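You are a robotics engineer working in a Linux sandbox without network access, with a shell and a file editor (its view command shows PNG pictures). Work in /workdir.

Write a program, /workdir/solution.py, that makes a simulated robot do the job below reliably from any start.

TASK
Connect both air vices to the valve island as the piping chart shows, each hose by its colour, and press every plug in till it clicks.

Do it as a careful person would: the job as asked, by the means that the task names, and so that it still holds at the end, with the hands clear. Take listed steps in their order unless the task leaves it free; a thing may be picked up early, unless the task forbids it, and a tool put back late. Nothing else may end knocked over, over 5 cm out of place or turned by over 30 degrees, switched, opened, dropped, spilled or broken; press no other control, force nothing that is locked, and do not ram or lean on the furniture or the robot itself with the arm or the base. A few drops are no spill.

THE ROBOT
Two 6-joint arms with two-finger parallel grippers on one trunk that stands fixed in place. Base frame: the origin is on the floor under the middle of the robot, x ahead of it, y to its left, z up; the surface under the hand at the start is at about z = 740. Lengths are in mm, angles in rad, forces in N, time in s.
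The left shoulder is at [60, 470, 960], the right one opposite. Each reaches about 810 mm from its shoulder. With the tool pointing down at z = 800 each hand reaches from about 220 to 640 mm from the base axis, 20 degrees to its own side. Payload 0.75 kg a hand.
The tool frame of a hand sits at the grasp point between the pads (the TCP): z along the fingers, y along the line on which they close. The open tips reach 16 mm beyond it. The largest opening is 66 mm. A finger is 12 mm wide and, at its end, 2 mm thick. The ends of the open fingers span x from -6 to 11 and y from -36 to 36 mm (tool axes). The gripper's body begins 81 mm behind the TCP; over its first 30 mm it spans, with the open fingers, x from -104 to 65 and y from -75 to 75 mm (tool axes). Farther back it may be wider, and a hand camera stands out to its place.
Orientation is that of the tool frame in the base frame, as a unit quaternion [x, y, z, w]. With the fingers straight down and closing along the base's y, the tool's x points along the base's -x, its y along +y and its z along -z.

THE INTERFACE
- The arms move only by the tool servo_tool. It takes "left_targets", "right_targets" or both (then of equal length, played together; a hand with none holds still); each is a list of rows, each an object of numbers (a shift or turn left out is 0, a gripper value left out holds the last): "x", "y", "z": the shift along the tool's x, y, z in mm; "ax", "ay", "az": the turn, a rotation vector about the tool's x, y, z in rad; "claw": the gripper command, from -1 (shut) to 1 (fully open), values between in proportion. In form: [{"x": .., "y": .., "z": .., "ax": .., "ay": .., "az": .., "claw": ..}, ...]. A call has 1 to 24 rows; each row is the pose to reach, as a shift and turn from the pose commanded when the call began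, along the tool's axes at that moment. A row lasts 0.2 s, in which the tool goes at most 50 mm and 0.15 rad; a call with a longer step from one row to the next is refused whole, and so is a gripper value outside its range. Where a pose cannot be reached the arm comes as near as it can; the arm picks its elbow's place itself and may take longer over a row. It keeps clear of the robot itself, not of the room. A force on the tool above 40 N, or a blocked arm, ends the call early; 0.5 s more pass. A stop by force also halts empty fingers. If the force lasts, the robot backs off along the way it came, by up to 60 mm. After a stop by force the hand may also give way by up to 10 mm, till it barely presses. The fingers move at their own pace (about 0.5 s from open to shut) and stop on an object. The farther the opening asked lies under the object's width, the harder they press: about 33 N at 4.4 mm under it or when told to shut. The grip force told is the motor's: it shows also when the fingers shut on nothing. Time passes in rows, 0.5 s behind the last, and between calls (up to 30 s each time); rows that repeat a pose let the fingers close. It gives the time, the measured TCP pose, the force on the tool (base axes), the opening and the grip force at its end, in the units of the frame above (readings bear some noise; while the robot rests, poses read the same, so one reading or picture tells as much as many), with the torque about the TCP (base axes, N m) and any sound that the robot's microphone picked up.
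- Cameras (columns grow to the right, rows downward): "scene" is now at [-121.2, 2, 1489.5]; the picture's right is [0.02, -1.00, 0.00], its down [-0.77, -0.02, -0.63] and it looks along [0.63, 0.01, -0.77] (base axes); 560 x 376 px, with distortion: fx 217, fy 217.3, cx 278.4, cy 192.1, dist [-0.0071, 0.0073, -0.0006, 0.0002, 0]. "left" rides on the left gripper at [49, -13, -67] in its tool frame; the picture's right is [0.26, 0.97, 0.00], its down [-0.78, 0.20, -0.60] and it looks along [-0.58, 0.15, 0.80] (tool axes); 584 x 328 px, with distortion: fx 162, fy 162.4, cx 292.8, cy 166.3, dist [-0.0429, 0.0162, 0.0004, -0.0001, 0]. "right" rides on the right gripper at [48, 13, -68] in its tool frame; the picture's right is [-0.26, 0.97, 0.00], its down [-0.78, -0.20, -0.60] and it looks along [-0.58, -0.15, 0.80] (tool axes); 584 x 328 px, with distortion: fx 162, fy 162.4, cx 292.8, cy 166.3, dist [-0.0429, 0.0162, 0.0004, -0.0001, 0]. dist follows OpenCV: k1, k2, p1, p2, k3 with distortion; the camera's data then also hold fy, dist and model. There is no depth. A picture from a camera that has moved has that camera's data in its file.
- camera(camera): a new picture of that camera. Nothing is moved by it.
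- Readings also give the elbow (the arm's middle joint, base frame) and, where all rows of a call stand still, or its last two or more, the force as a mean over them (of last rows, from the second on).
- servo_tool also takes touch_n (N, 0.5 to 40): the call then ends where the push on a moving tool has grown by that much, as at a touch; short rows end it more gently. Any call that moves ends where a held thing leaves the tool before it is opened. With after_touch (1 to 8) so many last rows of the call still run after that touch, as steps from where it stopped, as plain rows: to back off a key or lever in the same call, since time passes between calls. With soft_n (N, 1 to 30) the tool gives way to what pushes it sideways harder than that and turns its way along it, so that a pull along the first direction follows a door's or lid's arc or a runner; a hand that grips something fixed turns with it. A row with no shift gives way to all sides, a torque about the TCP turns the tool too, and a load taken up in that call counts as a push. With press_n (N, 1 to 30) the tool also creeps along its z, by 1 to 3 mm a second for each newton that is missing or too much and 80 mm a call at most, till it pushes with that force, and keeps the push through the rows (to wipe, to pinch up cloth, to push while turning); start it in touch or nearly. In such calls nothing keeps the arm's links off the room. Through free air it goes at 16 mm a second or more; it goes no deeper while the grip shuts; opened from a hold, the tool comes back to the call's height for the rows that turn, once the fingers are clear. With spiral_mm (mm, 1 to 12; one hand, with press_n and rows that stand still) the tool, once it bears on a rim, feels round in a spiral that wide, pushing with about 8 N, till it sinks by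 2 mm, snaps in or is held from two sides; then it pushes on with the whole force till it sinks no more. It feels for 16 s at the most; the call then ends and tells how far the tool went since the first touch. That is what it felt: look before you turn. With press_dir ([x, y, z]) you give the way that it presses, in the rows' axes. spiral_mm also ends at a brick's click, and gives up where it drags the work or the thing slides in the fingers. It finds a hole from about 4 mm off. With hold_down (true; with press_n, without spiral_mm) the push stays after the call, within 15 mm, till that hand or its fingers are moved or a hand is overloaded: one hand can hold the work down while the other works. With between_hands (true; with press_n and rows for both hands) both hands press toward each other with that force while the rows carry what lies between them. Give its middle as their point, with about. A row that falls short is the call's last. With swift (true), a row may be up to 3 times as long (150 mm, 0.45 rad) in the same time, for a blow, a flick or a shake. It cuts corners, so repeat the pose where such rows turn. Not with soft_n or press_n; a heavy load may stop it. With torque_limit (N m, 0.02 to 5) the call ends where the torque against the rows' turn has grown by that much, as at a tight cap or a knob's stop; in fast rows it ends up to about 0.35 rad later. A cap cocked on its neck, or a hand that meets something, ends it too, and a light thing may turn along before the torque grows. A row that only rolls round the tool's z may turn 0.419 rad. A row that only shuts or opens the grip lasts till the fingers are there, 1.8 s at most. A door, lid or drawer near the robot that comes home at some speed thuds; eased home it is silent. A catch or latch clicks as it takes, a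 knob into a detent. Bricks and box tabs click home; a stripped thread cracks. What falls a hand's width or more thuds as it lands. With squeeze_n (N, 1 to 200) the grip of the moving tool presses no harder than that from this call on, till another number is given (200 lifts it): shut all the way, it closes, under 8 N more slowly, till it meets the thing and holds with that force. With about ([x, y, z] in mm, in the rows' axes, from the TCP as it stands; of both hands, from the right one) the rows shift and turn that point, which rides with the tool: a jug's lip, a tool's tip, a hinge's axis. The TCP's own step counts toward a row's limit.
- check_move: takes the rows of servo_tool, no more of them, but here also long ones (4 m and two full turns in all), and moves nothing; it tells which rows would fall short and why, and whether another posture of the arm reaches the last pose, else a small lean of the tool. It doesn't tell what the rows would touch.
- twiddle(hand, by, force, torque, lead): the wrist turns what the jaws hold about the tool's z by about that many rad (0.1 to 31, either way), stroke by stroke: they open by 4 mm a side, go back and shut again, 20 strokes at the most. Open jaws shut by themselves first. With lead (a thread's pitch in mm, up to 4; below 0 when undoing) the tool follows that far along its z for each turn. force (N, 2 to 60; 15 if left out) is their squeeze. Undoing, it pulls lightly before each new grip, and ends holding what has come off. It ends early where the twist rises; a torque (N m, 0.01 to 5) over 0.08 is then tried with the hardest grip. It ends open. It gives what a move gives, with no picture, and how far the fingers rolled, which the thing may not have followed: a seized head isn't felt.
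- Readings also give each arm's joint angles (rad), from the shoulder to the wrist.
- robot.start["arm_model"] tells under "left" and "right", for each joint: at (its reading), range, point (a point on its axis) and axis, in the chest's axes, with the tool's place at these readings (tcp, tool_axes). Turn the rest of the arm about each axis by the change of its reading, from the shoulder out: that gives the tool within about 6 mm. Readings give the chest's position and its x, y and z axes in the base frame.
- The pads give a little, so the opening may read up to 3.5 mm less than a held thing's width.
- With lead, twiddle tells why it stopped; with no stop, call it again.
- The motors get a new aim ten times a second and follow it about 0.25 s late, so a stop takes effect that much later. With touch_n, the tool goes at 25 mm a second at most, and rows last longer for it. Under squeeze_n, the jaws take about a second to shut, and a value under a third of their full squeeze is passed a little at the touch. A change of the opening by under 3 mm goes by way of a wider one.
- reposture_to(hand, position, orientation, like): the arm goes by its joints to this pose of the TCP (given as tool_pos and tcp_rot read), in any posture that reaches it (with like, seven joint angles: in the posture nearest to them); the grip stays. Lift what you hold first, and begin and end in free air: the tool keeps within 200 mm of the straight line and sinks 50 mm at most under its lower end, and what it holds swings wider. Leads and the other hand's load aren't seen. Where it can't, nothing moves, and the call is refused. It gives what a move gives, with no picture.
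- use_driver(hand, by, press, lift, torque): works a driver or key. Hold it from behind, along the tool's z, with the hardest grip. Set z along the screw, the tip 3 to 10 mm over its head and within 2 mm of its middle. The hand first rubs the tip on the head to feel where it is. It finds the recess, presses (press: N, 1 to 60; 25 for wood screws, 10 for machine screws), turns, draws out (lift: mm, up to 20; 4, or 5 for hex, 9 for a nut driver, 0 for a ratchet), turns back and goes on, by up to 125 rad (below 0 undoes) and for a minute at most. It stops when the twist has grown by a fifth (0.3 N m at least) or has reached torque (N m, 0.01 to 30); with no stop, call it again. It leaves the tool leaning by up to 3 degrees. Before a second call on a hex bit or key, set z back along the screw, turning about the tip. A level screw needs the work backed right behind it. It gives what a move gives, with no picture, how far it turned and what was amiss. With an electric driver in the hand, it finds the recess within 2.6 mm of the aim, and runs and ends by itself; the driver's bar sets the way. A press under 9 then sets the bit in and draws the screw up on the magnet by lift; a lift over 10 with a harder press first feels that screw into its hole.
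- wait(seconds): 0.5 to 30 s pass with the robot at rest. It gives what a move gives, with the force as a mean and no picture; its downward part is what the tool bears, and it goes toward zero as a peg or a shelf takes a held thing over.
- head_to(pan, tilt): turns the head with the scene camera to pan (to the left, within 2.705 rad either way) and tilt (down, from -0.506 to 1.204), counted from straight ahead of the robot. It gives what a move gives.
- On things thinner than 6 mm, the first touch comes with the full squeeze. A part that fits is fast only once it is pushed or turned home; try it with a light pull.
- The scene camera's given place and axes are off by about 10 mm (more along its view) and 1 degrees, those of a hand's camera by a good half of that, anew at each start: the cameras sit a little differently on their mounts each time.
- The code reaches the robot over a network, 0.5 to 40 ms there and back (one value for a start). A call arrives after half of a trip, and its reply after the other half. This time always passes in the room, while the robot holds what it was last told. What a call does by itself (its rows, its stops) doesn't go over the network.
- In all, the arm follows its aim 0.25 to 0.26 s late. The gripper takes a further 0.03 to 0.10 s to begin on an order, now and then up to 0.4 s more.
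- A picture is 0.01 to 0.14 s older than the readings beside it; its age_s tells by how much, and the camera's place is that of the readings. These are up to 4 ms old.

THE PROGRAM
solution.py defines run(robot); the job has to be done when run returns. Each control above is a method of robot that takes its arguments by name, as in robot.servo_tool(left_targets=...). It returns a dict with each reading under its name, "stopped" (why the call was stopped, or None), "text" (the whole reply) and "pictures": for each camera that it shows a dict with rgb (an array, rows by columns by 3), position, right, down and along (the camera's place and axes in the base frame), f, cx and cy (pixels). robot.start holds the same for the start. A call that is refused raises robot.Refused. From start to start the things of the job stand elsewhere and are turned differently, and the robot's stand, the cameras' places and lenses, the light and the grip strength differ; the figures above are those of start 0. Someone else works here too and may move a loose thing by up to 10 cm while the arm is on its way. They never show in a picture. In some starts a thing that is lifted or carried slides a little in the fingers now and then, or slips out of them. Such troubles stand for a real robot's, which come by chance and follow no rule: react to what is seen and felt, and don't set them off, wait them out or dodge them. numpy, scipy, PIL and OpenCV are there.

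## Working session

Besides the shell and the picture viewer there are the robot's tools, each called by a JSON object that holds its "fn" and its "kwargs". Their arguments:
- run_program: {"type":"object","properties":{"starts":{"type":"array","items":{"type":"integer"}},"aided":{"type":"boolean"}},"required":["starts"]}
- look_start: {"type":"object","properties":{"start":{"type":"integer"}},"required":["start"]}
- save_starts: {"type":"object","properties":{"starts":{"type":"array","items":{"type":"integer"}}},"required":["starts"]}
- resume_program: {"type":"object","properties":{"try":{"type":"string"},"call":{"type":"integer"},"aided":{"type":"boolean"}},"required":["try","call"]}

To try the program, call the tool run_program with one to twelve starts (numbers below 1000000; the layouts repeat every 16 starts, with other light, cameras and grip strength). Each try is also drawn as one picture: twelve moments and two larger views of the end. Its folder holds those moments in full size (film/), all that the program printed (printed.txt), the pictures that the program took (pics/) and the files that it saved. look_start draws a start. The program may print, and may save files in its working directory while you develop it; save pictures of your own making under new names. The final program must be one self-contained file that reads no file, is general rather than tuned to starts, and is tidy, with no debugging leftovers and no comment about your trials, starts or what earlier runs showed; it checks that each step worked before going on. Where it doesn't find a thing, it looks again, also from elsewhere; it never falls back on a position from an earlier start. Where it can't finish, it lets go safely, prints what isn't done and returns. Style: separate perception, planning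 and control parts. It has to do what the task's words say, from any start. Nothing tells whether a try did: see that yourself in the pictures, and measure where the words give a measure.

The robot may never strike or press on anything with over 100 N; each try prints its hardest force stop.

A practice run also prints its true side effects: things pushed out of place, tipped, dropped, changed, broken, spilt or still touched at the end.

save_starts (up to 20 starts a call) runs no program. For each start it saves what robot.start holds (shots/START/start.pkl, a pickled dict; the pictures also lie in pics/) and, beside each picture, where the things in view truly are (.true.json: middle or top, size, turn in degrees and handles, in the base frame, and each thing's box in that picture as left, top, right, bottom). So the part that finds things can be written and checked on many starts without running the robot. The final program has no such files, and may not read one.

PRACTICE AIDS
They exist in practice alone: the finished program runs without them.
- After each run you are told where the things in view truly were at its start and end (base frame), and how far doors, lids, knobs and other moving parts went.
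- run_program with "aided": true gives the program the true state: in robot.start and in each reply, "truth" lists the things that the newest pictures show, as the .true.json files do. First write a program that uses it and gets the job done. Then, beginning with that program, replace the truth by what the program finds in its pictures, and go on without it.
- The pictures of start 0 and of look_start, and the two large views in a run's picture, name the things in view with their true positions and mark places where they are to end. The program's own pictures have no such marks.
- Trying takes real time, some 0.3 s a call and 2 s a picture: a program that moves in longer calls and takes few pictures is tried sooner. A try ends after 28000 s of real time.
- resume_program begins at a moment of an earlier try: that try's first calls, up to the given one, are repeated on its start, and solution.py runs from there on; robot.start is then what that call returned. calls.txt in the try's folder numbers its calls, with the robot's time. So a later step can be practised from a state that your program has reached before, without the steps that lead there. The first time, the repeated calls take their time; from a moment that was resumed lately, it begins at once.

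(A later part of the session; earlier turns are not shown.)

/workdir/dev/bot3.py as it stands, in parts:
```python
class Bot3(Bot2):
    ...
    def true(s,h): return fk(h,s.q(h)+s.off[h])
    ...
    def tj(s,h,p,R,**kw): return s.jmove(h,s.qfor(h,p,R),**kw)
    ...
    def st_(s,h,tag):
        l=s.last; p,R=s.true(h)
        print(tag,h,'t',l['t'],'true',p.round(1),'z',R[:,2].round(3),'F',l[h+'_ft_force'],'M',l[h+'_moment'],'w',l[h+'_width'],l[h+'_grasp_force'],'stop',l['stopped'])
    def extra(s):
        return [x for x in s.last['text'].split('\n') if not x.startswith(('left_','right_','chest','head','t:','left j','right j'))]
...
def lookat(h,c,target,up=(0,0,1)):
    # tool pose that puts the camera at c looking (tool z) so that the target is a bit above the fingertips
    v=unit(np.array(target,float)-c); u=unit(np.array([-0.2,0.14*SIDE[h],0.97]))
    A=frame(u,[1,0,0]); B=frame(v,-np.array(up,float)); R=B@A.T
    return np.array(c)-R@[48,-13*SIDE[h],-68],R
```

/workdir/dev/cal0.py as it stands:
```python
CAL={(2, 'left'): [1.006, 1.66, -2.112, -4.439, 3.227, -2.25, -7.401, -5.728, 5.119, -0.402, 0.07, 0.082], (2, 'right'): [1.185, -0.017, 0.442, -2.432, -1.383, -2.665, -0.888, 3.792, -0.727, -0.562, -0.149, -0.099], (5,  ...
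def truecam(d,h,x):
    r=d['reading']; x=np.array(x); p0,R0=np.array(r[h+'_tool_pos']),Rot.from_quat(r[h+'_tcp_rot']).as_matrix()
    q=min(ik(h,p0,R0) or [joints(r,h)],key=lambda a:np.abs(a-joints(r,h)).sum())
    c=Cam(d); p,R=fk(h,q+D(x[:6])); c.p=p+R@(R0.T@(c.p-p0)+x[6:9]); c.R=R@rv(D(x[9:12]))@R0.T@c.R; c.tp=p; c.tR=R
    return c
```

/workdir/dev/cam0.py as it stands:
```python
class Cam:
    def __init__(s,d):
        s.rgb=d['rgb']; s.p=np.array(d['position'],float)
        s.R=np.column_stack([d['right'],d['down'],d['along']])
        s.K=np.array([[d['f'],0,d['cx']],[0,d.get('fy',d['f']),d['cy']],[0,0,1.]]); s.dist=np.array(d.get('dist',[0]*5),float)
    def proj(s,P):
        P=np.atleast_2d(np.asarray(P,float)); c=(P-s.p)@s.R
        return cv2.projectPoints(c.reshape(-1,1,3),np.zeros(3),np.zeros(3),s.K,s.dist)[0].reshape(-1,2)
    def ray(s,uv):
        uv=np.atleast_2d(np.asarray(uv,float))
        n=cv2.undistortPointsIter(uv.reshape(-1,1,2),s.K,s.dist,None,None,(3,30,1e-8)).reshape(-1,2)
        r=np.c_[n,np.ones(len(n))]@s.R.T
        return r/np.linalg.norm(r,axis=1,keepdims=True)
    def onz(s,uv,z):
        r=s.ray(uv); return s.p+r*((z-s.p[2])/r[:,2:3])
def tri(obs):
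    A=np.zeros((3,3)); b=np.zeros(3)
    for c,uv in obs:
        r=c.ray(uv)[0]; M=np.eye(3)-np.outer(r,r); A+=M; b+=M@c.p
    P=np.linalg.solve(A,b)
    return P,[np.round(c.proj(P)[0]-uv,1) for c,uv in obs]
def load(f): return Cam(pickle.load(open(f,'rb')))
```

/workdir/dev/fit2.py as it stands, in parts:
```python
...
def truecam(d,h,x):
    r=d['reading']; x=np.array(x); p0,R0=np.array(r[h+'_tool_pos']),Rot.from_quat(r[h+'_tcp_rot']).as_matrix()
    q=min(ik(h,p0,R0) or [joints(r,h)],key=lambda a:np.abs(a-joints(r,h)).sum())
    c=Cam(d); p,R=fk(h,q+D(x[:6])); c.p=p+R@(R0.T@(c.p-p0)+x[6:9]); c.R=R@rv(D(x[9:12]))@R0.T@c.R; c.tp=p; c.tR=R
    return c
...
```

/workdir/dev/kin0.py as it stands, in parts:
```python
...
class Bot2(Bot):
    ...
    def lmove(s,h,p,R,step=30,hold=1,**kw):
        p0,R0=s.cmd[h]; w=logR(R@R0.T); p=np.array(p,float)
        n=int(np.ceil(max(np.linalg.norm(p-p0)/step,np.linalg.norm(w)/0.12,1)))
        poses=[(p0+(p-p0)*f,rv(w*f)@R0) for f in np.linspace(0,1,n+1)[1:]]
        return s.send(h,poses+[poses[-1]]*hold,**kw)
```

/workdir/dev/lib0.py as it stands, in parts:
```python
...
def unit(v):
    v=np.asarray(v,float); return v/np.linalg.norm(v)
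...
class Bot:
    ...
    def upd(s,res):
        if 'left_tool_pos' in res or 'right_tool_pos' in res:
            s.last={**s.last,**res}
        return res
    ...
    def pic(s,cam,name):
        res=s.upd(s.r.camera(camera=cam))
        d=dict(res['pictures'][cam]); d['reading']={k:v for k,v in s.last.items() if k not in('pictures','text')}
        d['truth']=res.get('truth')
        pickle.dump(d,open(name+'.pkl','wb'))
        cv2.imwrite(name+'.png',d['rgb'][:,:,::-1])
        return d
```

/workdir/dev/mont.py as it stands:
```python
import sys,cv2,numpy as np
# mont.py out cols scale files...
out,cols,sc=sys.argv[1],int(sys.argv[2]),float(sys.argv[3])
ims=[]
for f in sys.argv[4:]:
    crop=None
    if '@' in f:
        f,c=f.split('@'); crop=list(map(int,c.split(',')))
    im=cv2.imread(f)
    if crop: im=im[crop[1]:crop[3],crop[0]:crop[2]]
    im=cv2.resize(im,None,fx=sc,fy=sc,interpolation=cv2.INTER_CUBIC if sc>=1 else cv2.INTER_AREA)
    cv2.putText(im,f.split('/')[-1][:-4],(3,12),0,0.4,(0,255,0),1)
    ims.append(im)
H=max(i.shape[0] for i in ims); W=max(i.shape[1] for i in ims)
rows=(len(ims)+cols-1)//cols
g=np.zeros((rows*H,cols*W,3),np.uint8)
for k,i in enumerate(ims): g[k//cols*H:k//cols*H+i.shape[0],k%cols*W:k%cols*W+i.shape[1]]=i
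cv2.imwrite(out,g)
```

View /workdir/v/a.png

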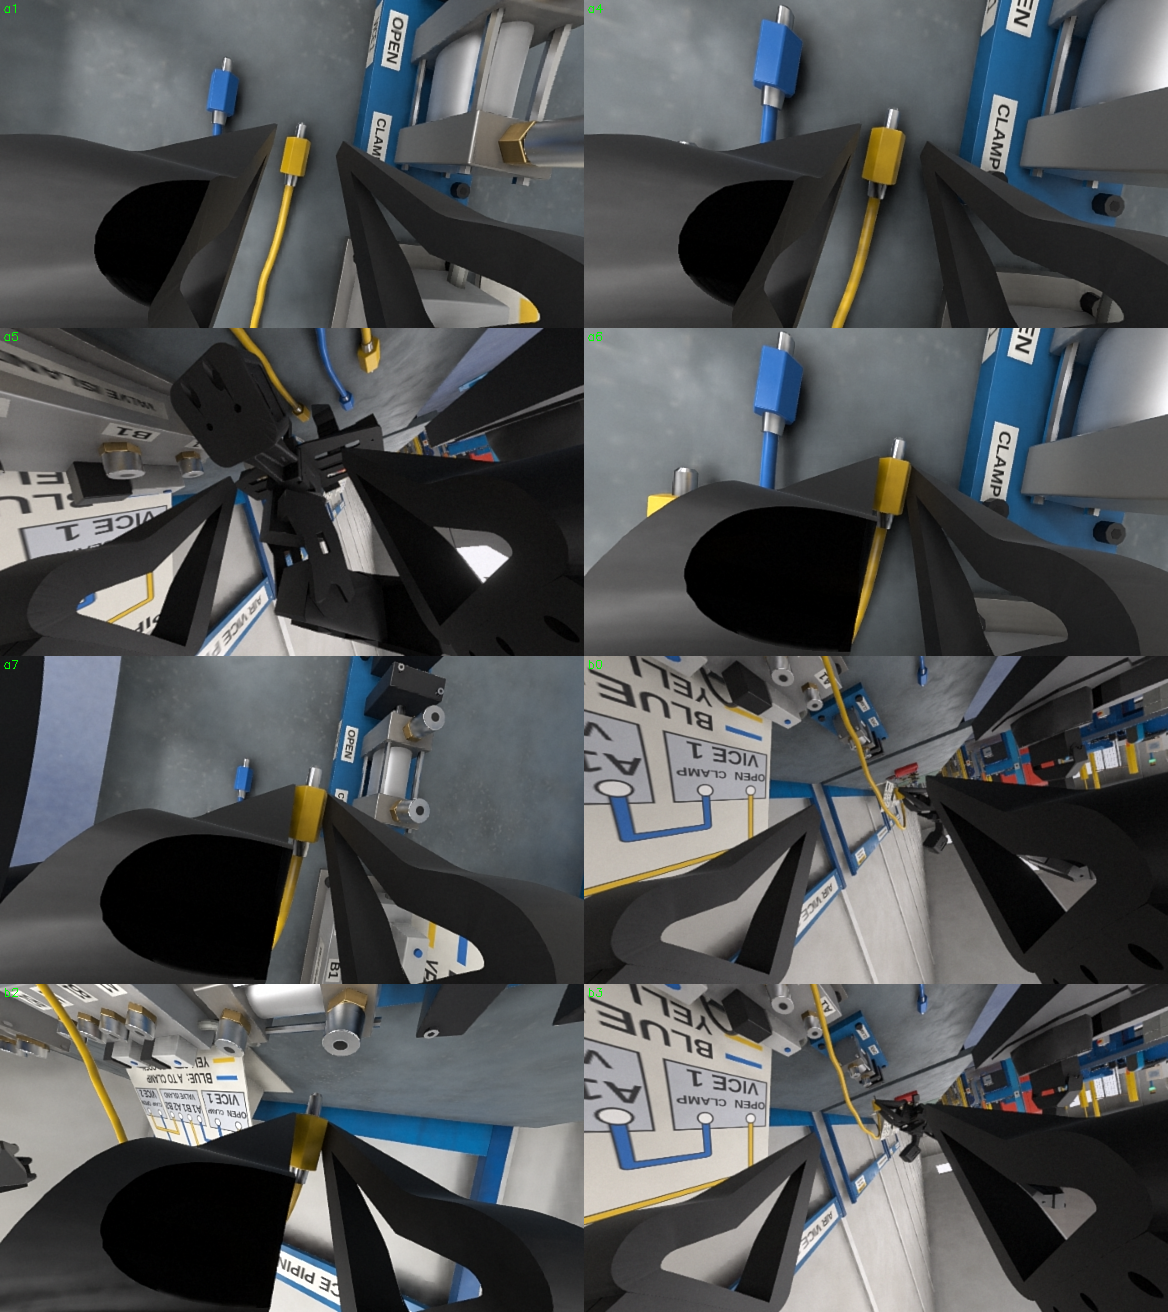

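View /workdir/v/b.png

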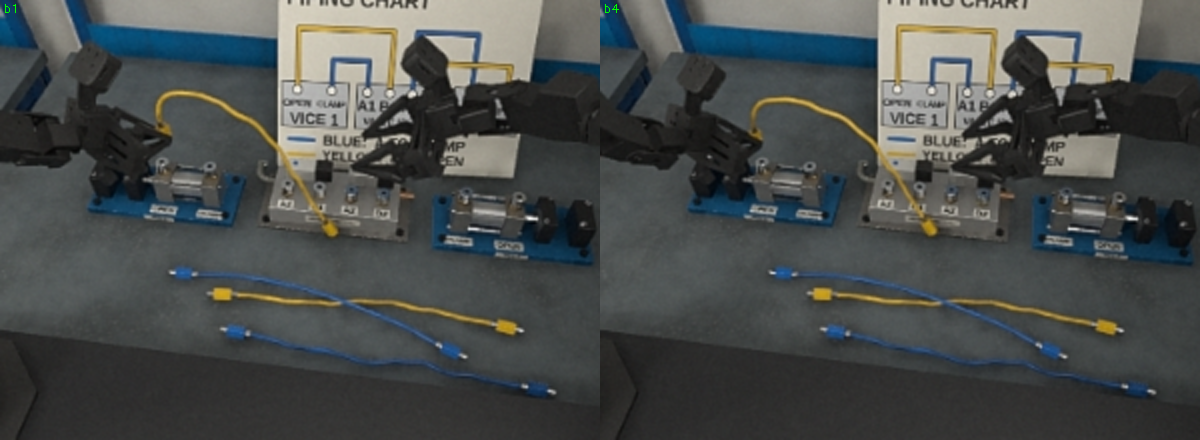

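```bash
cd /workdir/runs/005_start2; python3 /workdir/dev/mont.py /workdir/v/a.png 4 3.2 a4.png@255,95,345,215 a6.png@262,95,352,215 a7.png@262,95,352,215 b2.png@262,95,352,215 a4.png@145,0,235,120 b2.png@295,0,385,120 b2.png@190,0,280,120 a7.png@375,30,465,180
```

```text
(no output)
```

View /workdir/v/a.png

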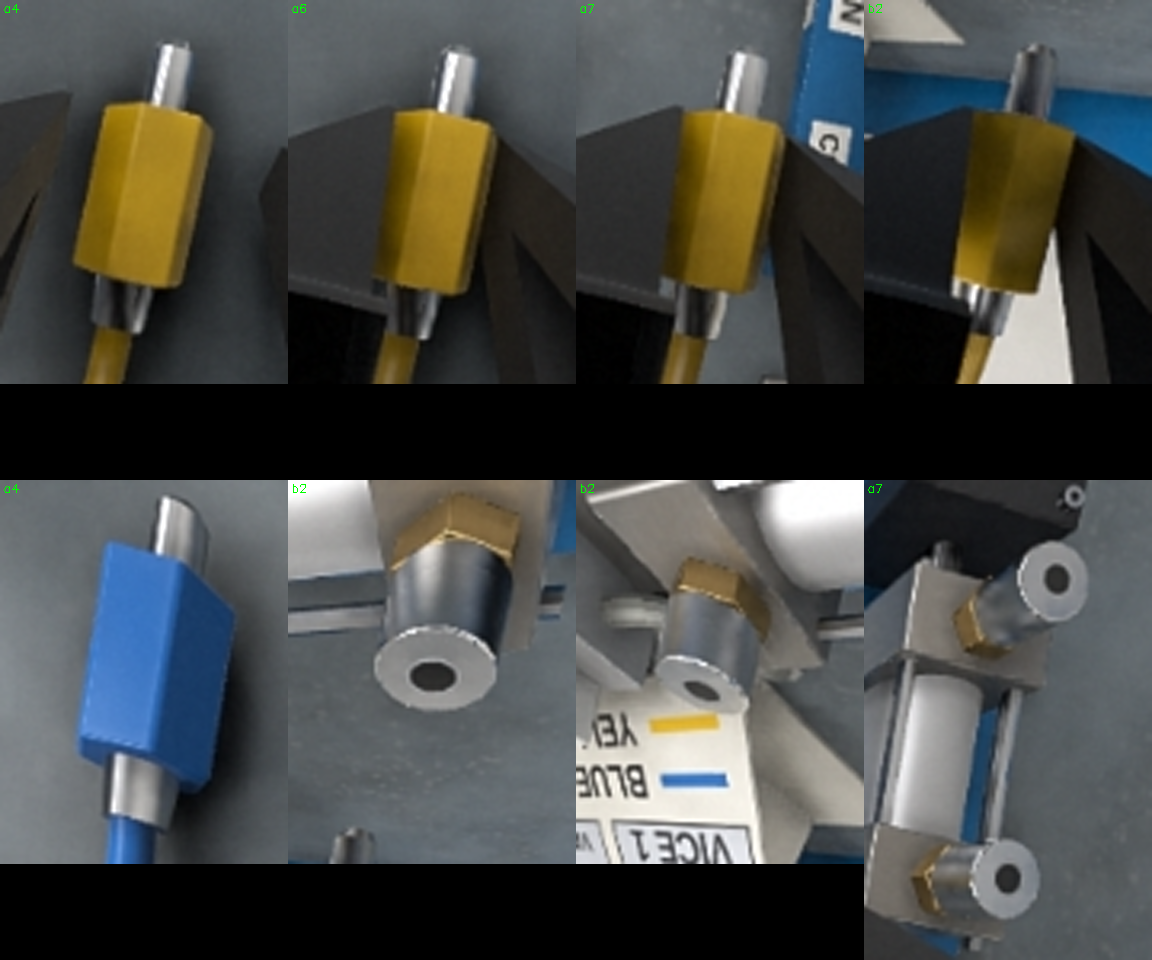

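```bash
cd /workdir/dev; cat > t4.py <<'EOF'
for f in ('lib0','cam0','kin0','cal0'): exec(open(f+'.py').read())
from scipy.optimize import least_squares
np.set_printoptions(suppress=True,linewidth=200)
d='../runs/005_start2/'
L={n:truecam(pickle.load(open(d+n+'.pkl','rb')),'left',CAL[2,'left']) for n in 'a4 a6 a7 b2'.split()}
def px(o,p,off=(0,0)): return (np.array(p,float)-off+0.5)/3.2-0.5+o
c=L['a4']; o=np.array([255,95])
for n,p,z in [('tfl',(146,103),756),('tfr',(200,114),756),('tbl',(117,275),756),('tbr',(179,288),756),('mfl',(106,105),748),('mbl',(74,261),748),('mfr',(213,130),748),('stemL',(157,45),748),('stemR',(192,50),748),('stemTop',(176,41),750.5),('ferL',(94,325),748),('ferR',(143,332),748),('ferTop',(120,333),752),('hoseL',(88,370),748),('hoseR',(125,374),748)]:
    print(n,c.onz(px(o,p),z).round(1))
o=np.array([145,0])
for n,p,z in [('tfl',(108,543),756),('tfr',(180,561),756),('tbl',(82,735),756),('tbr',(153,758),756),('mfr',(234,610),748),('mbr',(210,778),748),('stemTop',(165,497),751.5),('ferTop',(125,820),753)]:
    print(n,c.onz(px(o,p,(0,480)),z).round(1))
c=L['b2']; o=np.array([295,0])
P=tri([(c,px(o,(432,676),(288,480))),(L['a7'],px(np.array([375,30]),(1057,579),(864,480)))]); print(P)
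P2=tri([(c,px(np.array([190,0]),(703,690),(576,480))),(L['a7'],px(np.array([375,30]),(1008,878),(864,480)))]); print(P2)
for p in [(375,668),(496,672),(410,676),(453,677)]: print(c.onz(px(o,p,(288,480)),P[0][2]).round(1))
EOF
python3 t4.py
```

```text
tfl [[401.9 255.3 756. ]]
tfr [[409.7 255.5 756. ]]
tbl [[402.3 231.4 756. ]]
tbr [[411.3 231.  756. ]]
mfl [[397.2 255.6 748. ]]
mbl [[396.7 231.5 748. ]]
mfr [[414.4 255.4 748. ]]
stemL [[403.2 266.3 748. ]]
stemR [[408.8 266.8 748. ]]
stemTop [[405.5 266.6 750.5]]
ferL [[401.5 222.4 748. ]]
ferR [[409.2 222.4 748. ]]
ferTop [[404.9 222.6 752. ]]
hoseL [[401.8 215.4 748. ]]
hoseR [[407.6 215.5 748. ]]
tfl [[346.4 286.5 756. ]]
tfr [[354.7 286.9 756. ]]
tbl [[347.2 262.8 756. ]]
tbr [[355.7 262.  756. ]]
mfr [[358.7 287.7 748. ]]
mbr [[359.7 263.7 748. ]]
stemTop [[349.3 297.5 751.5]]
ferTop [[352.3 254.3 753. ]]
(array([513.07817378, 348.96634747, 822.36381995]), [array([-0.4, -4.9]), array([ 3.8, -1.5])])
(array([512.90385496, 266.83229086, 822.4671847 ]), [array([-1.4, -3.7]), array([ 3.6, -0.2])])
[[514.5 338.6 822.4]]
[[516.6 359.9 822.4]]
[[517.  344.8 822.4]]
[[517.6 352.6 822.4]]
```

```bash
cd /workdir/dev; cat > t5.py <<'EOF'
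for f in ('lib0','cam0','kin0','cal0'): exec(open(f+'.py').read())
d='../runs/005_start2/'
for n in 'a4 a6 a7 a9 b2 b4'.split():
    x=pickle.load(open(d+n+'.pkl','rb')); c=truecam(x,'left',CAL[2,'left'])
    for t in x['truth']:
        if 'yellow' in t['name'] and t['centre'][0]>395:
            print(n,{k:v for k,v in t.items() if k not in('name','size')}, (c.tR.T@(t['centre']-c.tp)).round(1) if 'plug' in t['name'] else '')
    print(n,c.tp.round(1),c.tR[:,2].round(3),c.tR[:,0].round(3))
EOF
python3 t5.py; tail -8 ../runs/005_start2/calls.txt
```

```text
a4 {'centre': [401.0, 32.0, 744.0], 'corners': [[407.0, 222.0, 748.0], [396.0, -158.0, 748.0], [396.0, -158.0, 748.0], [407.0, 222.0, 748.0]], 'top_z': 748.0} 
a4 {'centre': [408.0, 245.0, 748.0], 'yaw': -151.0, 'tilt': 90, 'foot_top_z': [740.0, 756.0]} [ 1.7 -0.9  5.4]
a4 [408.8 240.4 751.4] [ 0.016  0.574 -0.819] [0.019 0.818 0.574]
a6 {'centre': [403.0, 31.0, 744.0], 'corners': [[396.0, -159.0, 748.0], [396.0, -159.0, 748.0], [411.0, 221.0, 748.0], [411.0, 221.0, 748.0]], 'top_z': 748.0} 
a6 {'centre': [411.0, 244.0, 748.0], 'yaw': -163.0, 'tilt': 90, 'foot_top_z': [740.0, 756.0]} [1.4 2.3 5. ]
a6 [408.7 240.  751.3] [ 0.012  0.572 -0.82 ] [0.019 0.82  0.572]
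a7 {'centre': [402.0, 45.0, 793.0], 'corners': [[407.0, 221.0, 860.0], [397.0, -136.0, 748.0], [397.0, -136.0, 748.0], [407.0, 221.0, 860.0]], 'top_z': 860.0} 
a7 {'centre': [408.0, 244.0, 861.0], 'yaw': 158.0, 'tilt': 91, 'foot_top_z': [852.0, 869.0]} [0.9 2.2 6.1]
a7 {'centre': [396.0, -159.0, 748.0], 'yaw': -58.0, 'tilt': 90, 'foot_top_z': [740.0, 756.0]} [-391.1    3.9 -141. ]
a7 [405.8 239.7 865.5] [-0.003  0.591 -0.806] [0.036 0.806 0.591]
a9 {'centre': [464.0, 177.0, 925.0], 'corners': [[456.0, 301.0, 959.0], [460.0, 72.0, 781.0], [460.0, 72.0, 781.0], [456.0, 301.0, 959.0]], 'top_z': 1007.0} 
a9 {'centre': [456.0, 299.0, 936.0], 'yaw': -35.0, 'tilt': 4, 'foot_top_z': [912.0, 960.0]} [ 2.3 -2.8 10.5]
a9 {'centre': [459.0, 61.0, 761.0], 'yaw': -144.0, 'tilt': 29, 'foot_top_z': [735.0, 787.0]} [  90.2 -190.4  221.1]
a9 [451.3 305.9 943.2] [ 0.698 -0.498 -0.514] [-0.449  0.255 -0.857]
b2 {'centre': [498.0, 201.0, 898.0], 'corners': [[467.0, 75.0, 779.0], [467.0, 75.0, 779.0], [505.0, 338.0, 909.0], [504.0, 339.0, 902.0]], 'top_z': 958.0} 
b2 {'centre': [503.0, 340.0, 879.0], 'yaw': -45.0, 'tilt': 4, 'foot_top_z': [855.0, 903.0]} [-0.9 -3.6  9.4]
b2 {'centre': [462.0, 63.0, 760.0], 'yaw': -146.0, 'tilt': 34, 'foot_top_z': [735.0, 786.0]} [  38.6 -263.   163.5]
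b2 [497.7 347.3 883.7] [ 0.707 -0.415 -0.572] [-0.497  0.284 -0.82 ]
b4 {'centre': [498.0, 201.0, 898.0], 'corners': [[467.0, 75.0, 779.0], [467.0, 75.0, 779.0], [505.0, 338.0, 909.0], [504.0, 339.0, 902.0]], 'top_z': 958.0} 
b4 {'centre': [503.0, 340.0, 879.0], 'yaw': -45.0, 'tilt': 4, 'foot_top_z': [855.0, 903.0]} [-0.9 -3.6  9.4]
b4 {'centre': [462.0, 63.0, 760.0], 'yaw': -146.0, 'tilt': 34, 'foot_top_z': [735.0, 786.0]} [  38.6 -263.   163.5]
b4 [497.7 347.3 883.7] [ 0.707 -0.415 -0.572] [-0.497  0.284 -0.82 ]
37 44.5 s servo_tool
38 44.5 s camera
39 44.5 s camera
40 44.6 s camera
41 46.3 s servo_tool
42 46.3 s camera
43 46.3 s camera
44 46.3 s camera
```

```bash
cd /workdir/dev; cat > t6.py <<'EOF'
for f in ('lib0','cam0','kin0','cal0'): exec(open(f+'.py').read())
from scipy.optimize import minimize
from scipy.ndimage import map_coordinates
np.set_printoptions(suppress=True,linewidth=200)
def fproj(c,P):
    q=(P-c.p)@c.R; z=np.maximum(q[...,2],1e-3); x,y=q[...,0]/z,q[...,1]/z; r2=np.minimum(x*x+y*y,9); k1,k2,p1,p2,_=c.dist
    f=1+k1*r2+k2*r2*r2
    return np.stack([c.K[0,0]*(x*f+2*p1*x*y+p2*(r2+2*x*x))+c.K[0,2],c.K[1,1]*(y*f+p1*(r2+2*y*y)+2*p2*x*y)+c.K[1,2]],-1)
outs=[]
for st in (2,5):
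    d=f'../runs/004_start{st}'; B=pickle.load(open(d+'/ba.pk','rb')); cams=[]
    for i,n in enumerate(B['names']):
        if B['good'][i]<20: continue
        c=load(f'{d}/{n}.pkl'); c.p=B['P'][i]; c.R=B['R'][i]; c.n=n; cams.append(c)
    G={k:np.array([cv2.cvtColor(c.rgb,cv2.COLOR_RGB2GRAY) for c in cams if c.n[0]==k]).astype(float) for k in 'lr'}
    M={}
    for k in 'lr':
        m=((np.percentile(G[k],85,axis=0)<75)|(G[k].std(0)<17)); m[:105]=0; M[k]=cv2.dilate(cv2.morphologyEx(m.astype(np.uint8),cv2.MORPH_OPEN,np.ones((5,5))),np.ones((11,11),np.uint8))
    def ortho(z,x0=450,x1=590,y0=-420,y1=520,r=0.8):
        xs=np.arange(x1,x0,-r); ys=np.arange(y1,y0,-r); P=np.stack(list(np.meshgrid(xs,ys,indexing='ij'))+[np.full((len(xs),len(ys)),z)],-1)
        acc=0;W=1e-9
        for c in cams:
            uv=fproj(c,P).astype(np.float32); v=P-c.p; dist=np.linalg.norm(v,axis=-1)
            w=cv2.remap((1-M[c.n[0]]).astype(np.float32),uv[...,0],uv[...,1],1)*(v@c.R[:,2]>0.4*dist)*(-v[...,2]/dist)**4/dist**3
            acc=acc+cv2.remap(c.rgb,uv[...,0],uv[...,1],cv2.INTER_CUBIC)*w[...,None]*1e6; W=W+w*1e6
        return (acc/W[...,None]).astype(np.uint8)
    for z in (823,801,750): outs.append(ortho(z)[:,:,::-1])
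    # refine ports
    a=np.linspace(0,2*np.pi,16,endpoint=False); ring=np.c_[np.cos(a),np.sin(a),0*a]
    def score(P):
        s=0
        for c in cams:
            v=P-c.p; dist=np.linalg.norm(v)
            if v@c.R[:,2]<0.5*dist or -v[2]/dist<0.5 or dist>300: continue
            uv=fproj(c,np.r_[P+ring*2,P+ring*7]); 
            if uv.min()<1 or uv[:,0].max()>582 or uv[:,1].max()>326 or M[c.n[0]][int(uv[0,1]),int(uv[0,0])]: continue
            g=map_coordinates(c.g,uv.T[::-1],order=1); s+=np.log(g[16:].mean()/g[:16].mean())
        return s
    for c in cams: c.g=cv2.cvtColor(c.rgb,cv2.COLOR_RGB2GRAY).astype(float)+5
    for im,z,n in ((outs[-3],823,4),(outs[-2],801,4)):
        g=cv2.cvtColor(np.ascontiguousarray(im),cv2.COLOR_BGR2GRAY).astype(np.float32)
        yy,xx=np.mgrid[-14:15,-14:15]*0.8; r=np.hypot(xx,yy); k=((r>5.5)&(r<10))/((r>5.5)&(r<10)).sum()-(r<3.5)/(r<3.5).sum()
        s=cv2.matchTemplate(g,np.where(r<4,0,np.where(r<11,1,0.4)).astype(np.float32),cv2.TM_CCOEFF_NORMED)
        for j in range(n):
            i0,j0=np.unravel_index(s.argmax(),s.shape); sc=s.max(); s[max(i0-25,0):i0+25,max(j0-25,0):j0+25]=0
            P=np.array([590-0.8*(i0+14),520-0.8*(j0+14),z])
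            o=minimize(lambda p:-score(p),P,method='Nelder-Mead',options=dict(initial_simplex=P+np.r_[np.zeros((1,3)),np.eye(3)*2],xatol=0.05,fatol=1e-3))
            print(st,round(sc,2),o.x.round(1),round(-o.fun,1))
cv2.imwrite('../v/a.png',np.vstack(outs))
EOF
time python3 t6.py
```

```text
2 0.89 [510.7 266.9 823.4] 17.5
2 0.87 [ 510.9 -145.6  822.7] 9.8
2 0.83 [510.7 347.7 823.8] 8.5
2 0.73 [ 510.9 -226.5  822.8] 11.4
2 0.77 [510.5 -18.1 801. ] 13.5
2 0.73 [511.   34.  800.6] 13.7
2 0.69 [514.6 267.8 804.6] 4.1
2 0.65 [510.9  86.2 800.6] 13.9
5 0.85 [511.  216.7 822.4] 14.9
5 0.83 [ 511.4 -196.3  821.9] 8.4
5 0.82 [511.  297.1 822.8] 10.9
5 0.69 [ 510.7 -277.1  822.7] 4.7
5 0.75 [511.1 -16.2 800.3] 12.6
5 0.75 [511.3  35.9 800. ] 9.9
5 0.74 [511.7 -68.3 799.8] 10.6
5 0.66 [511.3  88.1 800. ] 10.5
real	0m11.122s
user	0m9.140s
sys	0m2.274s
```

View /workdir/v/a.png

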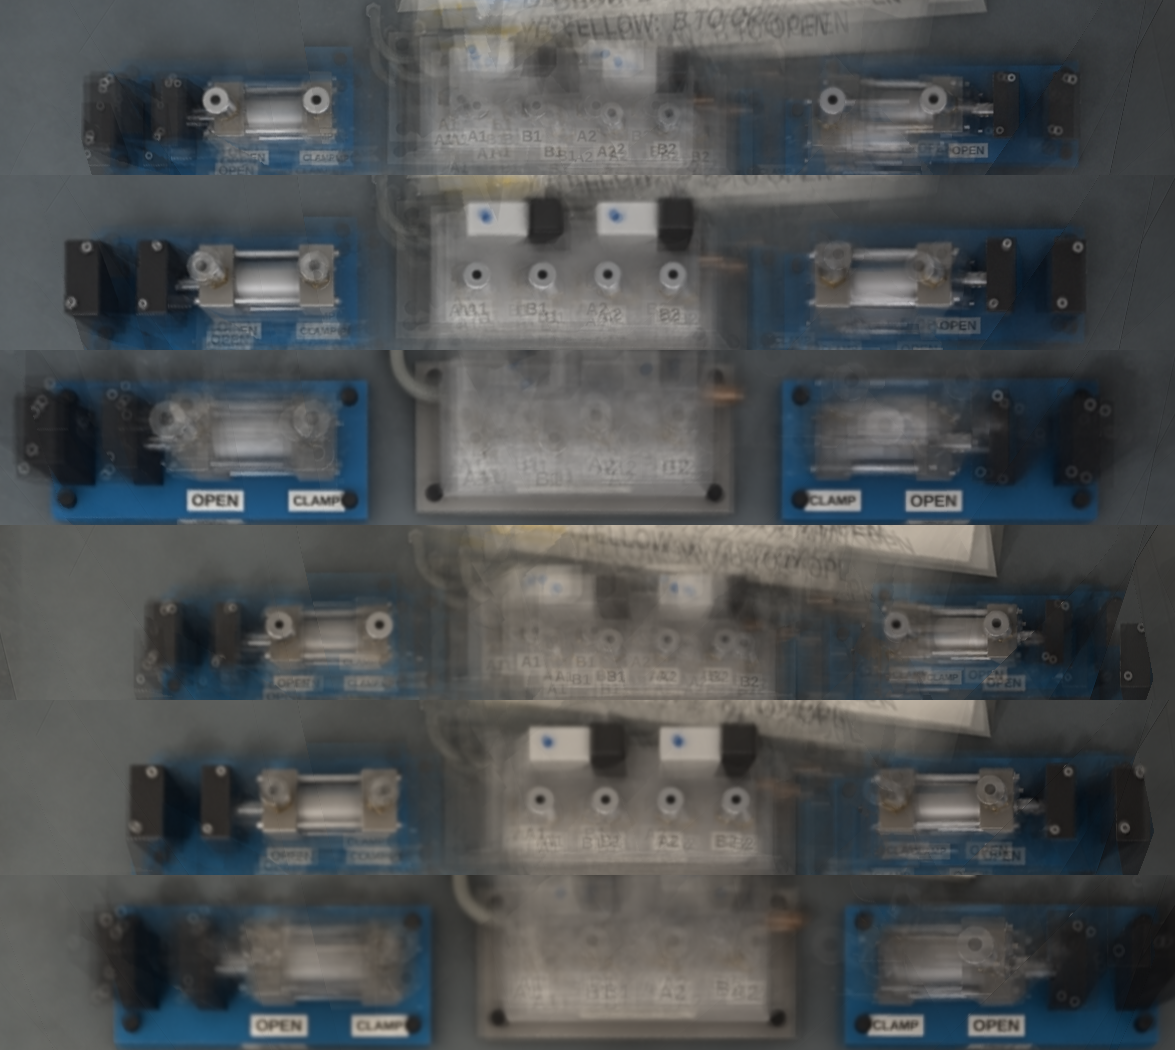

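```bash
cd /workdir/dev; cat > e4.py <<'EOF'
def plugtruth(b,h,name,near):
    d=b.pic(h,name); T=d['truth']
    pl=min([t for t in T if 'plug' in t['name']],key=lambda t:np.linalg.norm(np.array(t['centre'])-near))
    c=np.array(pl['centre']); ends=[np.array(e) for t in T if 'air hose' in t['name'] for e in t['corners']]
    e=min(ends,key=lambda e:abs(np.linalg.norm(e-c)-23)+0.01*np.linalg.norm(e-c)); ax=unit(c-e)
    print('   plug',c,'axis',ax.round(2),'tilt',pl['tilt'],'tip',(c+23*ax).round(1))
    return c,ax
def run(robot):
    b=Bot3(robot,2); h='left'; O=np.array([510.7,347.3,823.])
    b.tj('right',*lookat('right',np.array([430,100,880.]),[510,340,830]))
    for i,dz in enumerate((12,8,5,5)):
        c,ax=plugtruth(b,h,f'c{i}',b.true(h)[0]); e=O+[0,0,dz]-(c+23*ax)
        b.lmove(h,b.cmd[h][0]+e*0.85,b.cmd[h][1],step=10); b.st_(h,'servo')
    plugtruth(b,h,'c4',b.true(h)[0]); b.pic('right','c5')
    for i in range(12):
        b.lmove(h,b.cmd[h][0]-[0,0,2.5],b.cmd[h][1],hold=2); b.st_(h,'down'); print(b.extra())
        plugtruth(b,h,f'd{i}',b.true(h)[0])
        if b.last['stopped']: break
    b.pic('right','c6'); b.pic('scene','c7')
EOF
cat lib0.py kin0.py cam0.py cal0.py bot3.py e4.py > ../solution.py
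```

```text
(no output)
```

{"fn": "resume_program", "kwargs": {"try": "005_start2", "call": 41, "aided": true}}

```text
start 2: the program ran to its end; ended at 66 s after 37 calls; force stops 1, the hardest at 40 N; side effects: hose yellow a is still touched; hose yellow is still touched; picture: runs/006_start2/film.png
truly, at the start (base frame, mm): blue air hose middle [246.0, -37.0, 744.0]; blue hose plug middle [261.0, 175.0, 748.0], turned -152.0 degrees; blue hose plug middle [230.0, -250.0, 748.0], turned -130.0 degrees; yellow air hose middle [332.0, -3.0, 744.0]; yellow hose plug middle [321.0, 210.0, 748.0], turned 167.0 degrees; yellow hose plug middle [321.0, -214.0, 748.0], turned 42.0 degrees; blue air hose middle [334.0, 68.0, 748.0]; blue hose plug middle [350.0, 278.0, 748.0], turned 1.0 degrees; blue hose plug middle [272.0, -135.0, 749.0], turned 160.0 degrees; yellow air hose middle [401.0, 32.0, 744.0]; yellow hose plug middle [408.0, 245.0, 748.0], turned -151.0 degrees; yellow hose plug middle [395.0, -181.0, 748.0], turned -150.0 degrees; piping chart middle [714.0, -28.0, 873.0], turned -86.0 degrees
truly, at the end (base frame, mm): blue air hose middle [246.0, -37.0, 744.0]; blue hose plug middle [261.0, 175.0, 748.0], turned -152.0 degrees; blue hose plug middle [230.0, -250.0, 748.0], turned -130.0 degrees; yellow air hose middle [332.0, -3.0, 744.0]; yellow hose plug middle [321.0, 210.0, 748.0], turned 167.0 degrees; yellow hose plug middle [321.0, -214.0, 748.0], turned 42.0 degrees; blue air hose middle [334.0, 68.0, 748.0]; blue hose plug middle [350.0, 278.0, 748.0], turned 1.0 degrees; blue hose plug middle [272.0, -135.0, 749.0], turned 160.0 degrees; yellow air hose middle [499.0, 211.0, 885.0]; yellow hose plug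 middle [520.0, 343.0, 847.0], turned -58.0 degrees; yellow hose plug middle [460.0, 63.0, 760.0], turned -153.0 degrees; piping chart middle [714.0, -28.0, 873.0], turned -86.0 degrees
346. 824.]
down left t 55.9 true [508.9 353.5 850.5] z [ 0.72  -0.417 -0.554] F [0.3, 2.0, 8.0] M [0.27, 0.28, 0.01] w 16.2 33.0 stop None
['stops so far: 1, the hardest at 40 N']
   plug [515. 346. 847.] axis [-0.04  0.   -1.  ] tilt 2 tip [514. 346. 824.]
down left t 57.0 true [509.4 353.  850.2] z [ 0.723 -0.42  -0.548] F [-1.3, 2.1, 9.4] M [0.22, 0.27, 0.04] w 16.2 32.8 stop None
['stops so far: 1, the hardest at 40 N']
   plug [515. 346. 847.] axis [-0.04  0.04 -1.  ] tilt 2 tip [514. 347. 824.]
down left t 58.2 true [510.1 352.8 850. ] z [ 0.728 -0.42  -0.542] F [-8.0, 1.3, 13.8] M [0.16, 0.25, 0.13] w 16.2 33.2 stop None
['stops so far: 1, the hardest at 40 N']
   plug [516. 345. 847.] axis [-0.04  0.   -1.  ] tilt 2 tip [515. 345. 824.]
down left t 59.3 true [510.7 352.3 849.9] z [ 0.731 -0.421 -0.538] F [-4.8, 1.0, 15.1] M [0.17, 0.23, 0.07] w 16.2 32.6 stop None
['stops so far: 1, the hardest at 40 N']
   plug [517. 345. 847.] axis [ 0.  0. -1.] tilt 2 tip [517. 345. 824.]
down left t 60.4 true [511.3 352.3 849.4] z [ 0.731 -0.425 -0.534] F [-8.2, 2.2, 17.8] M [0.21, 0.22, 0.02] w 16.2 32.9 stop None
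['stops so far: 1, the hardest at 40 N']
   plug [517. 345. 847.] axis [-0.04  0.04 -1.  ] tilt 2 tip [516. 346. 824.]
down left t 61.5 true [512.3 351.9 849. ] z [ 0.735 -0.427 -0.527] F [-7.4, 1.4, 17.9] M [0.16, 0.24, 0.1] w 15.9 33.1 stop None
['stops so far: 1, the hardest at 40 N']
   plug [518. 344. 847.] axis [-0.04  0.   -1.  ] tilt 4 tip [517. 344. 824.]
down left t 62.7 true [512.8 351.4 848.4] z [ 0.737 -0.427 -0.523] F [-8.7, 0.8, 20.5] M [0.14, 0.23, 0.03] w 15.1 33.2 stop None
['stops so far: 1, the hardest at 40 N']
   plug [518. 344. 847.] axis [-0.09  0.04 -1.  ] tilt 4 tip [516.  345.  824.1]
down left t 63.8 true [513.  351.1 848.2] z [ 0.739 -0.429 -0.519] F [-10.2, 1.7, 21.4] M [0.17, 0.28, 0.08] w 15.1 32.8 stop None
['stops so far: 1, the hardest at 40 N']
   plug [519. 344. 847.] axis [-0.04  0.04 -1.  ] tilt 4 tip [518. 345. 824.]
down left t 64.9 true [514.  351.  848.1] z [ 0.741 -0.43  -0.515] F [-10.2, 1.6, 23.1] M [0.16, 0.29, 0.05] w 14.8 32.9 stop None
['stops so far: 1, the hardest at 40 N']
   plug [520. 344. 847.] axis [-0.04  0.04 -1.  ] tilt 4 tip [519. 345. 824.]
down left t 66.0 true [514.6 350.9 847.7] z [ 0.746 -0.431 -0.508] F [-10.6, 1.3, 24.1] M [0.14, 0.24, 0.06] w 14.8 32.7 stop None
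['stops so far: 1, the hardest at 40 N']
   plug [520. 343. 847.] axis [-0.09  0.   -1.  ] tilt 5 tip [518.  343.  824.1]
```

```bash
cd /workdir/runs/006_start2; head -18 printed.txt | cut -c1-200; python3 /workdir/dev/mont.py /workdir/v/a.png 4 2.4 c2.png@250,40,370,190 c4.png@250,40,370,190 d1.png@250,40,370,190 d11.png@250,40,370,190 c5.png@240,60,360,210 c6.png@240,60,360,210 c7.png@150,90,270,240 c7.png@230,90,350,240
```

```text
   plug [504. 340. 879.] axis [-0.04  0.   -1.  ] tilt 4 tip [503. 340. 856.]
servo left t 49.7 true [506.7 352.4 865.3] z [ 0.706 -0.418 -0.572] F [-12.0, 1.0, 3.1] M [0.13, 0.16, 0.14] w 16.2 33.0 stop None
   plug [512. 345. 861.] axis [-0.04  0.   -1.  ] tilt 4 tip [511. 345. 838.]
servo left t 50.7 true [507.5 354.9 859.9] z [ 0.706 -0.419 -0.571] F [-6.4, -0.1, 4.6] M [0.32, 0.3, 0.05] w 16.2 33.0 stop None
   plug [513. 347. 856.] axis [-0.04  0.   -1.  ] tilt 4 tip [512. 347. 833.]
servo left t 51.6 true [508.7 355.2 859. ] z [ 0.711 -0.418 -0.565] F [-1.6, 0.4, 5.6] M [0.29, 0.26, 0.07] w 16.2 33.0 stop None
   plug [515. 348. 855.] axis [-0.04  0.04 -1.  ] tilt 3 tip [514. 349. 832.]
servo left t 52.5 true [509.1 354.1 856.8] z [ 0.717 -0.416 -0.559] F [3.7, 0.0, 5.8] M [0.29, 0.31, 0.02] w 16.2 32.7 stop None
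   plug [515. 347. 853.] axis [-0.04  0.04 -1.  ] tilt 3 tip [514. 348. 830.]
down left t 53.7 true [508.6 353.7 853.9] z [ 0.717 -0.417 -0.558] F [3.5, 0.4, 5.2] M [0.29, 0.27, 0.07] w 16.2 33.0 stop None
['stops so far: 1, the hardest at 40 N']
   plug [514. 346. 850.] axis [-0.04  0.   -1.  ] tilt 3 tip [513. 346. 827.]
down left t 54.8 true [508.4 354.  851.1] z [ 0.716 -0.418 -0.56 ] F [2.0, 0.7, 5.1] M [0.29, 0.3, 0.01] w 16.2 33.1 stop None
['stops so far: 1, the hardest at 40 N']
   plug [514. 346. 847.] axis [-0.04  0.   -1.  ] tilt 3 tip [513. 346. 824.]
down left t 55.9 true [508.9 353.5 850.5] z [ 0.72  -0.417 -0.554] F [0.3, 2.0, 8.0] M [0.27, 0.28, 0.01] w 16.2 33.0 stop None
['stops so far: 1, the hardest at 40 N']
   plug [515. 346. 847.] axis [-0.04  0.   -1.  ] tilt 2 tip [514. 346. 824.]
```

View /workdir/v/a.png

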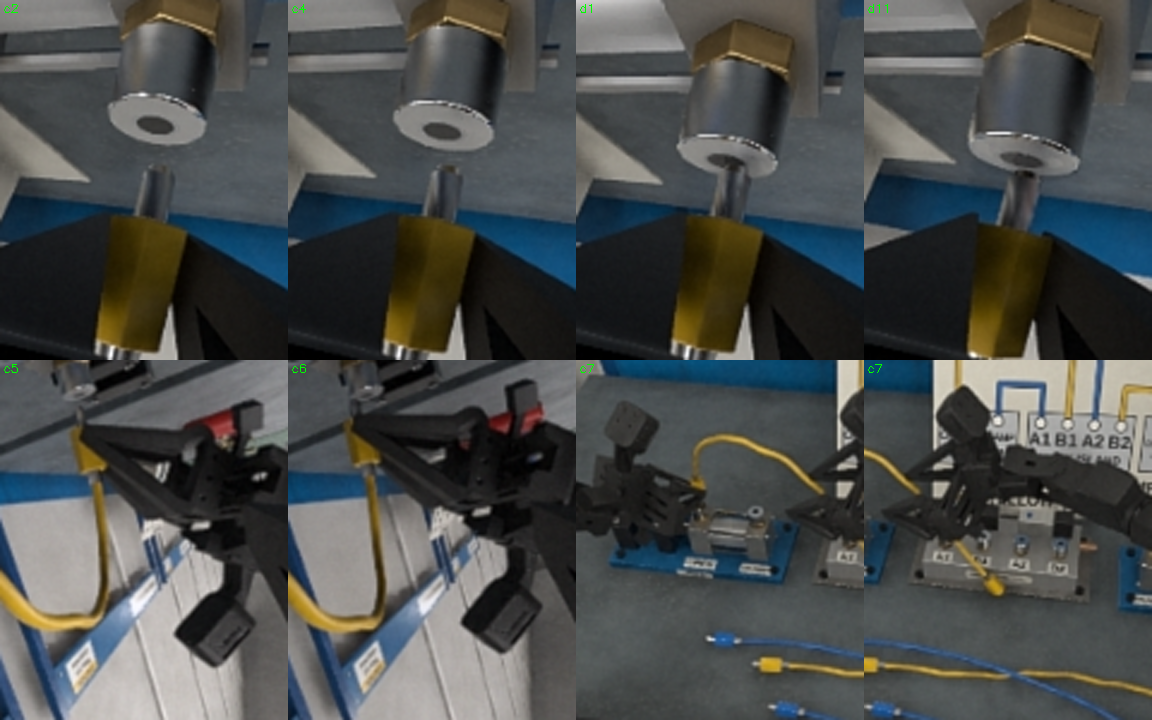

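```bash
cd /workdir/dev; sed -n 40,56p ../runs/006_start2/calls.txt; python3 - <<'EOF'
s=open('e4.py').read().split('def run')[0]
open('aid.py','w').write(s)
EOF
cat > e5.py <<'EOF'
def run(robot):
    b=Bot3(robot,2); h='left'
    R=b.true(h)[1]; pd=(R.T@[0,0,-1.]).tolist()
    print(b.last[h+'_joint angles'])
    res=b.upd(robot.servo_tool(left_targets=[{}]*4,press_n=25,press_dir=pd,spiral_mm=5)); b.st_(h,'spiral'); print(b.extra()); print(b.last[h+'_joint angles'])
    plugtruth(b,h,'d0',b.true(h)[0]); b.pic('right','d1')
    res=b.upd(robot.servo_tool(left_targets=[{}]*10,press_n=30,press_dir=pd)); b.st_(h,'press'); print(b.extra()); print(b.last[h+'_joint angles'])
    plugtruth(b,h,'d2',b.true(h)[0]); b.pic('right','d3')
EOF
cat lib0.py kin0.py cam0.py cal0.py bot3.py aid.py e5.py > ../solution.py
```

```text
40 44.6 s camera
41 46.3 s servo_tool
42 48.4 s servo_tool
43 48.4 s camera
44 49.7 s servo_tool
45 49.7 s camera
46 50.7 s servo_tool
47 50.7 s camera
48 51.6 s servo_tool
49 51.6 s camera
50 52.5 s servo_tool
51 52.5 s camera
52 52.5 s camera
53 53.7 s servo_tool
54 53.7 s camera
55 54.8 s servo_tool
56 54.8 s camera
```

{"fn": "resume_program", "kwargs": {"try": "006_start2", "call": 52, "aided": true}}

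```text
start 2: the program ran to its end; ended at 68 s after 6 calls; force stops 1, the hardest at 45 N; side effects: hose yellow a is still touched; hose yellow is still touched; picture: runs/007_start2/film.png
truly, at the start (base frame, mm): blue air hose middle [246.0, -37.0, 744.0]; blue hose plug middle [261.0, 175.0, 748.0], turned -152.0 degrees; blue hose plug middle [230.0, -250.0, 748.0], turned -130.0 degrees; yellow air hose middle [332.0, -3.0, 744.0]; yellow hose plug middle [321.0, 210.0, 748.0], turned 167.0 degrees; yellow hose plug middle [321.0, -214.0, 748.0], turned 42.0 degrees; blue air hose middle [334.0, 68.0, 748.0]; blue hose plug middle [350.0, 278.0, 748.0], turned 1.0 degrees; blue hose plug middle [272.0, -135.0, 749.0], turned 160.0 degrees; yellow air hose middle [401.0, 32.0, 744.0]; yellow hose plug middle [408.0, 245.0, 748.0], turned -151.0 degrees; yellow hose plug middle [395.0, -181.0, 748.0], turned -150.0 degrees; piping chart middle [714.0, -28.0, 873.0], turned -86.0 degrees
truly, at the end (base frame, mm): blue air hose middle [246.0, -37.0, 744.0]; blue hose plug middle [261.0, 175.0, 748.0], turned -152.0 degrees; blue hose plug middle [230.0, -250.0, 748.0], turned -130.0 degrees; yellow air hose middle [332.0, -3.0, 744.0]; yellow hose plug middle [321.0, 210.0, 748.0], turned 167.0 degrees; yellow hose plug middle [321.0, -214.0, 748.0], turned 42.0 degrees; blue air hose middle [334.0, 68.0, 748.0]; blue hose plug middle [350.0, 278.0, 748.0], turned 1.0 degrees; blue hose plug middle [272.0, -135.0, 749.0], turned 160.0 degrees; yellow air hose middle [495.0, 203.0, 878.0]; yellow hose plug middle [514.0, 343.0, 839.0], turned -27.0 degrees; yellow hose plug middle [451.0, 54.0, 758.0], turned -177.0 degrees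; piping chart middle [714.0, -28.0, 873.0], turned -86.0 degrees
[0.087, 0.297, 0.0, 2.311, 2.461, 0.461, -2.656]
spiral left t 66.1 true [506.8 351.1 838.6] z [ 0.758 -0.425 -0.494] F [-7.0, 3.2, 4.5] M [0.02, -0.01, 0.05] w 17.1 32.6 stop stopped in row 4 (left hand): it sank and bears again, or is held from two sides; the commanded pose is now the measured one
['the left tool went since the first touch: [-3.1, -2.5, -11.0]', 'stops so far: 1, the hardest at 40 N', 'stopped in row 4 (left hand): it sank and bears again, or is held from two sides; the commanded pose is now the measured one']
[0.096, 0.384, 0.0, 2.346, 2.653, 0.623, -2.848]
   plug [513. 344. 839.] axis [-0.13  0.09 -0.99] tilt 9 tip [509.9 346.1 816.3]
press left t 67.5 true [508.5 350.  837.7] z [ 0.77  -0.438 -0.465] F [-4.9, 3.3, 2.3] M [-0.17, -0.29, -0.12] w 17.1 32.8 stop stopped in row 5 (left hand): the force on the tool passed its limit at 45 N (the readings are from after the stop); the commanded pose is now the measured one
['stops so far: 2, the hardest at 45 N', 'stopped in row 5 (left hand): the force on the tool passed its limit at 45 N (the readings are from after the stop); the commanded pose is now the measured one']
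[0.093, 0.405, 0.0, 2.346, 2.667, 0.677, -2.876]
   plug [514. 343. 839.] axis [-0.18  0.09 -0.98] tilt 12 tip [509.9 345.  816.5]
```

```bash
cd /workdir/runs/007_start2; python3 /workdir/dev/mont.py /workdir/v/a.png 4 2.4 d0.png@250,40,370,190 d1.png@240,60,360,210 d2.png@250,40,370,190 d3.png@240,60,360,210
```

```text
(no output)
```

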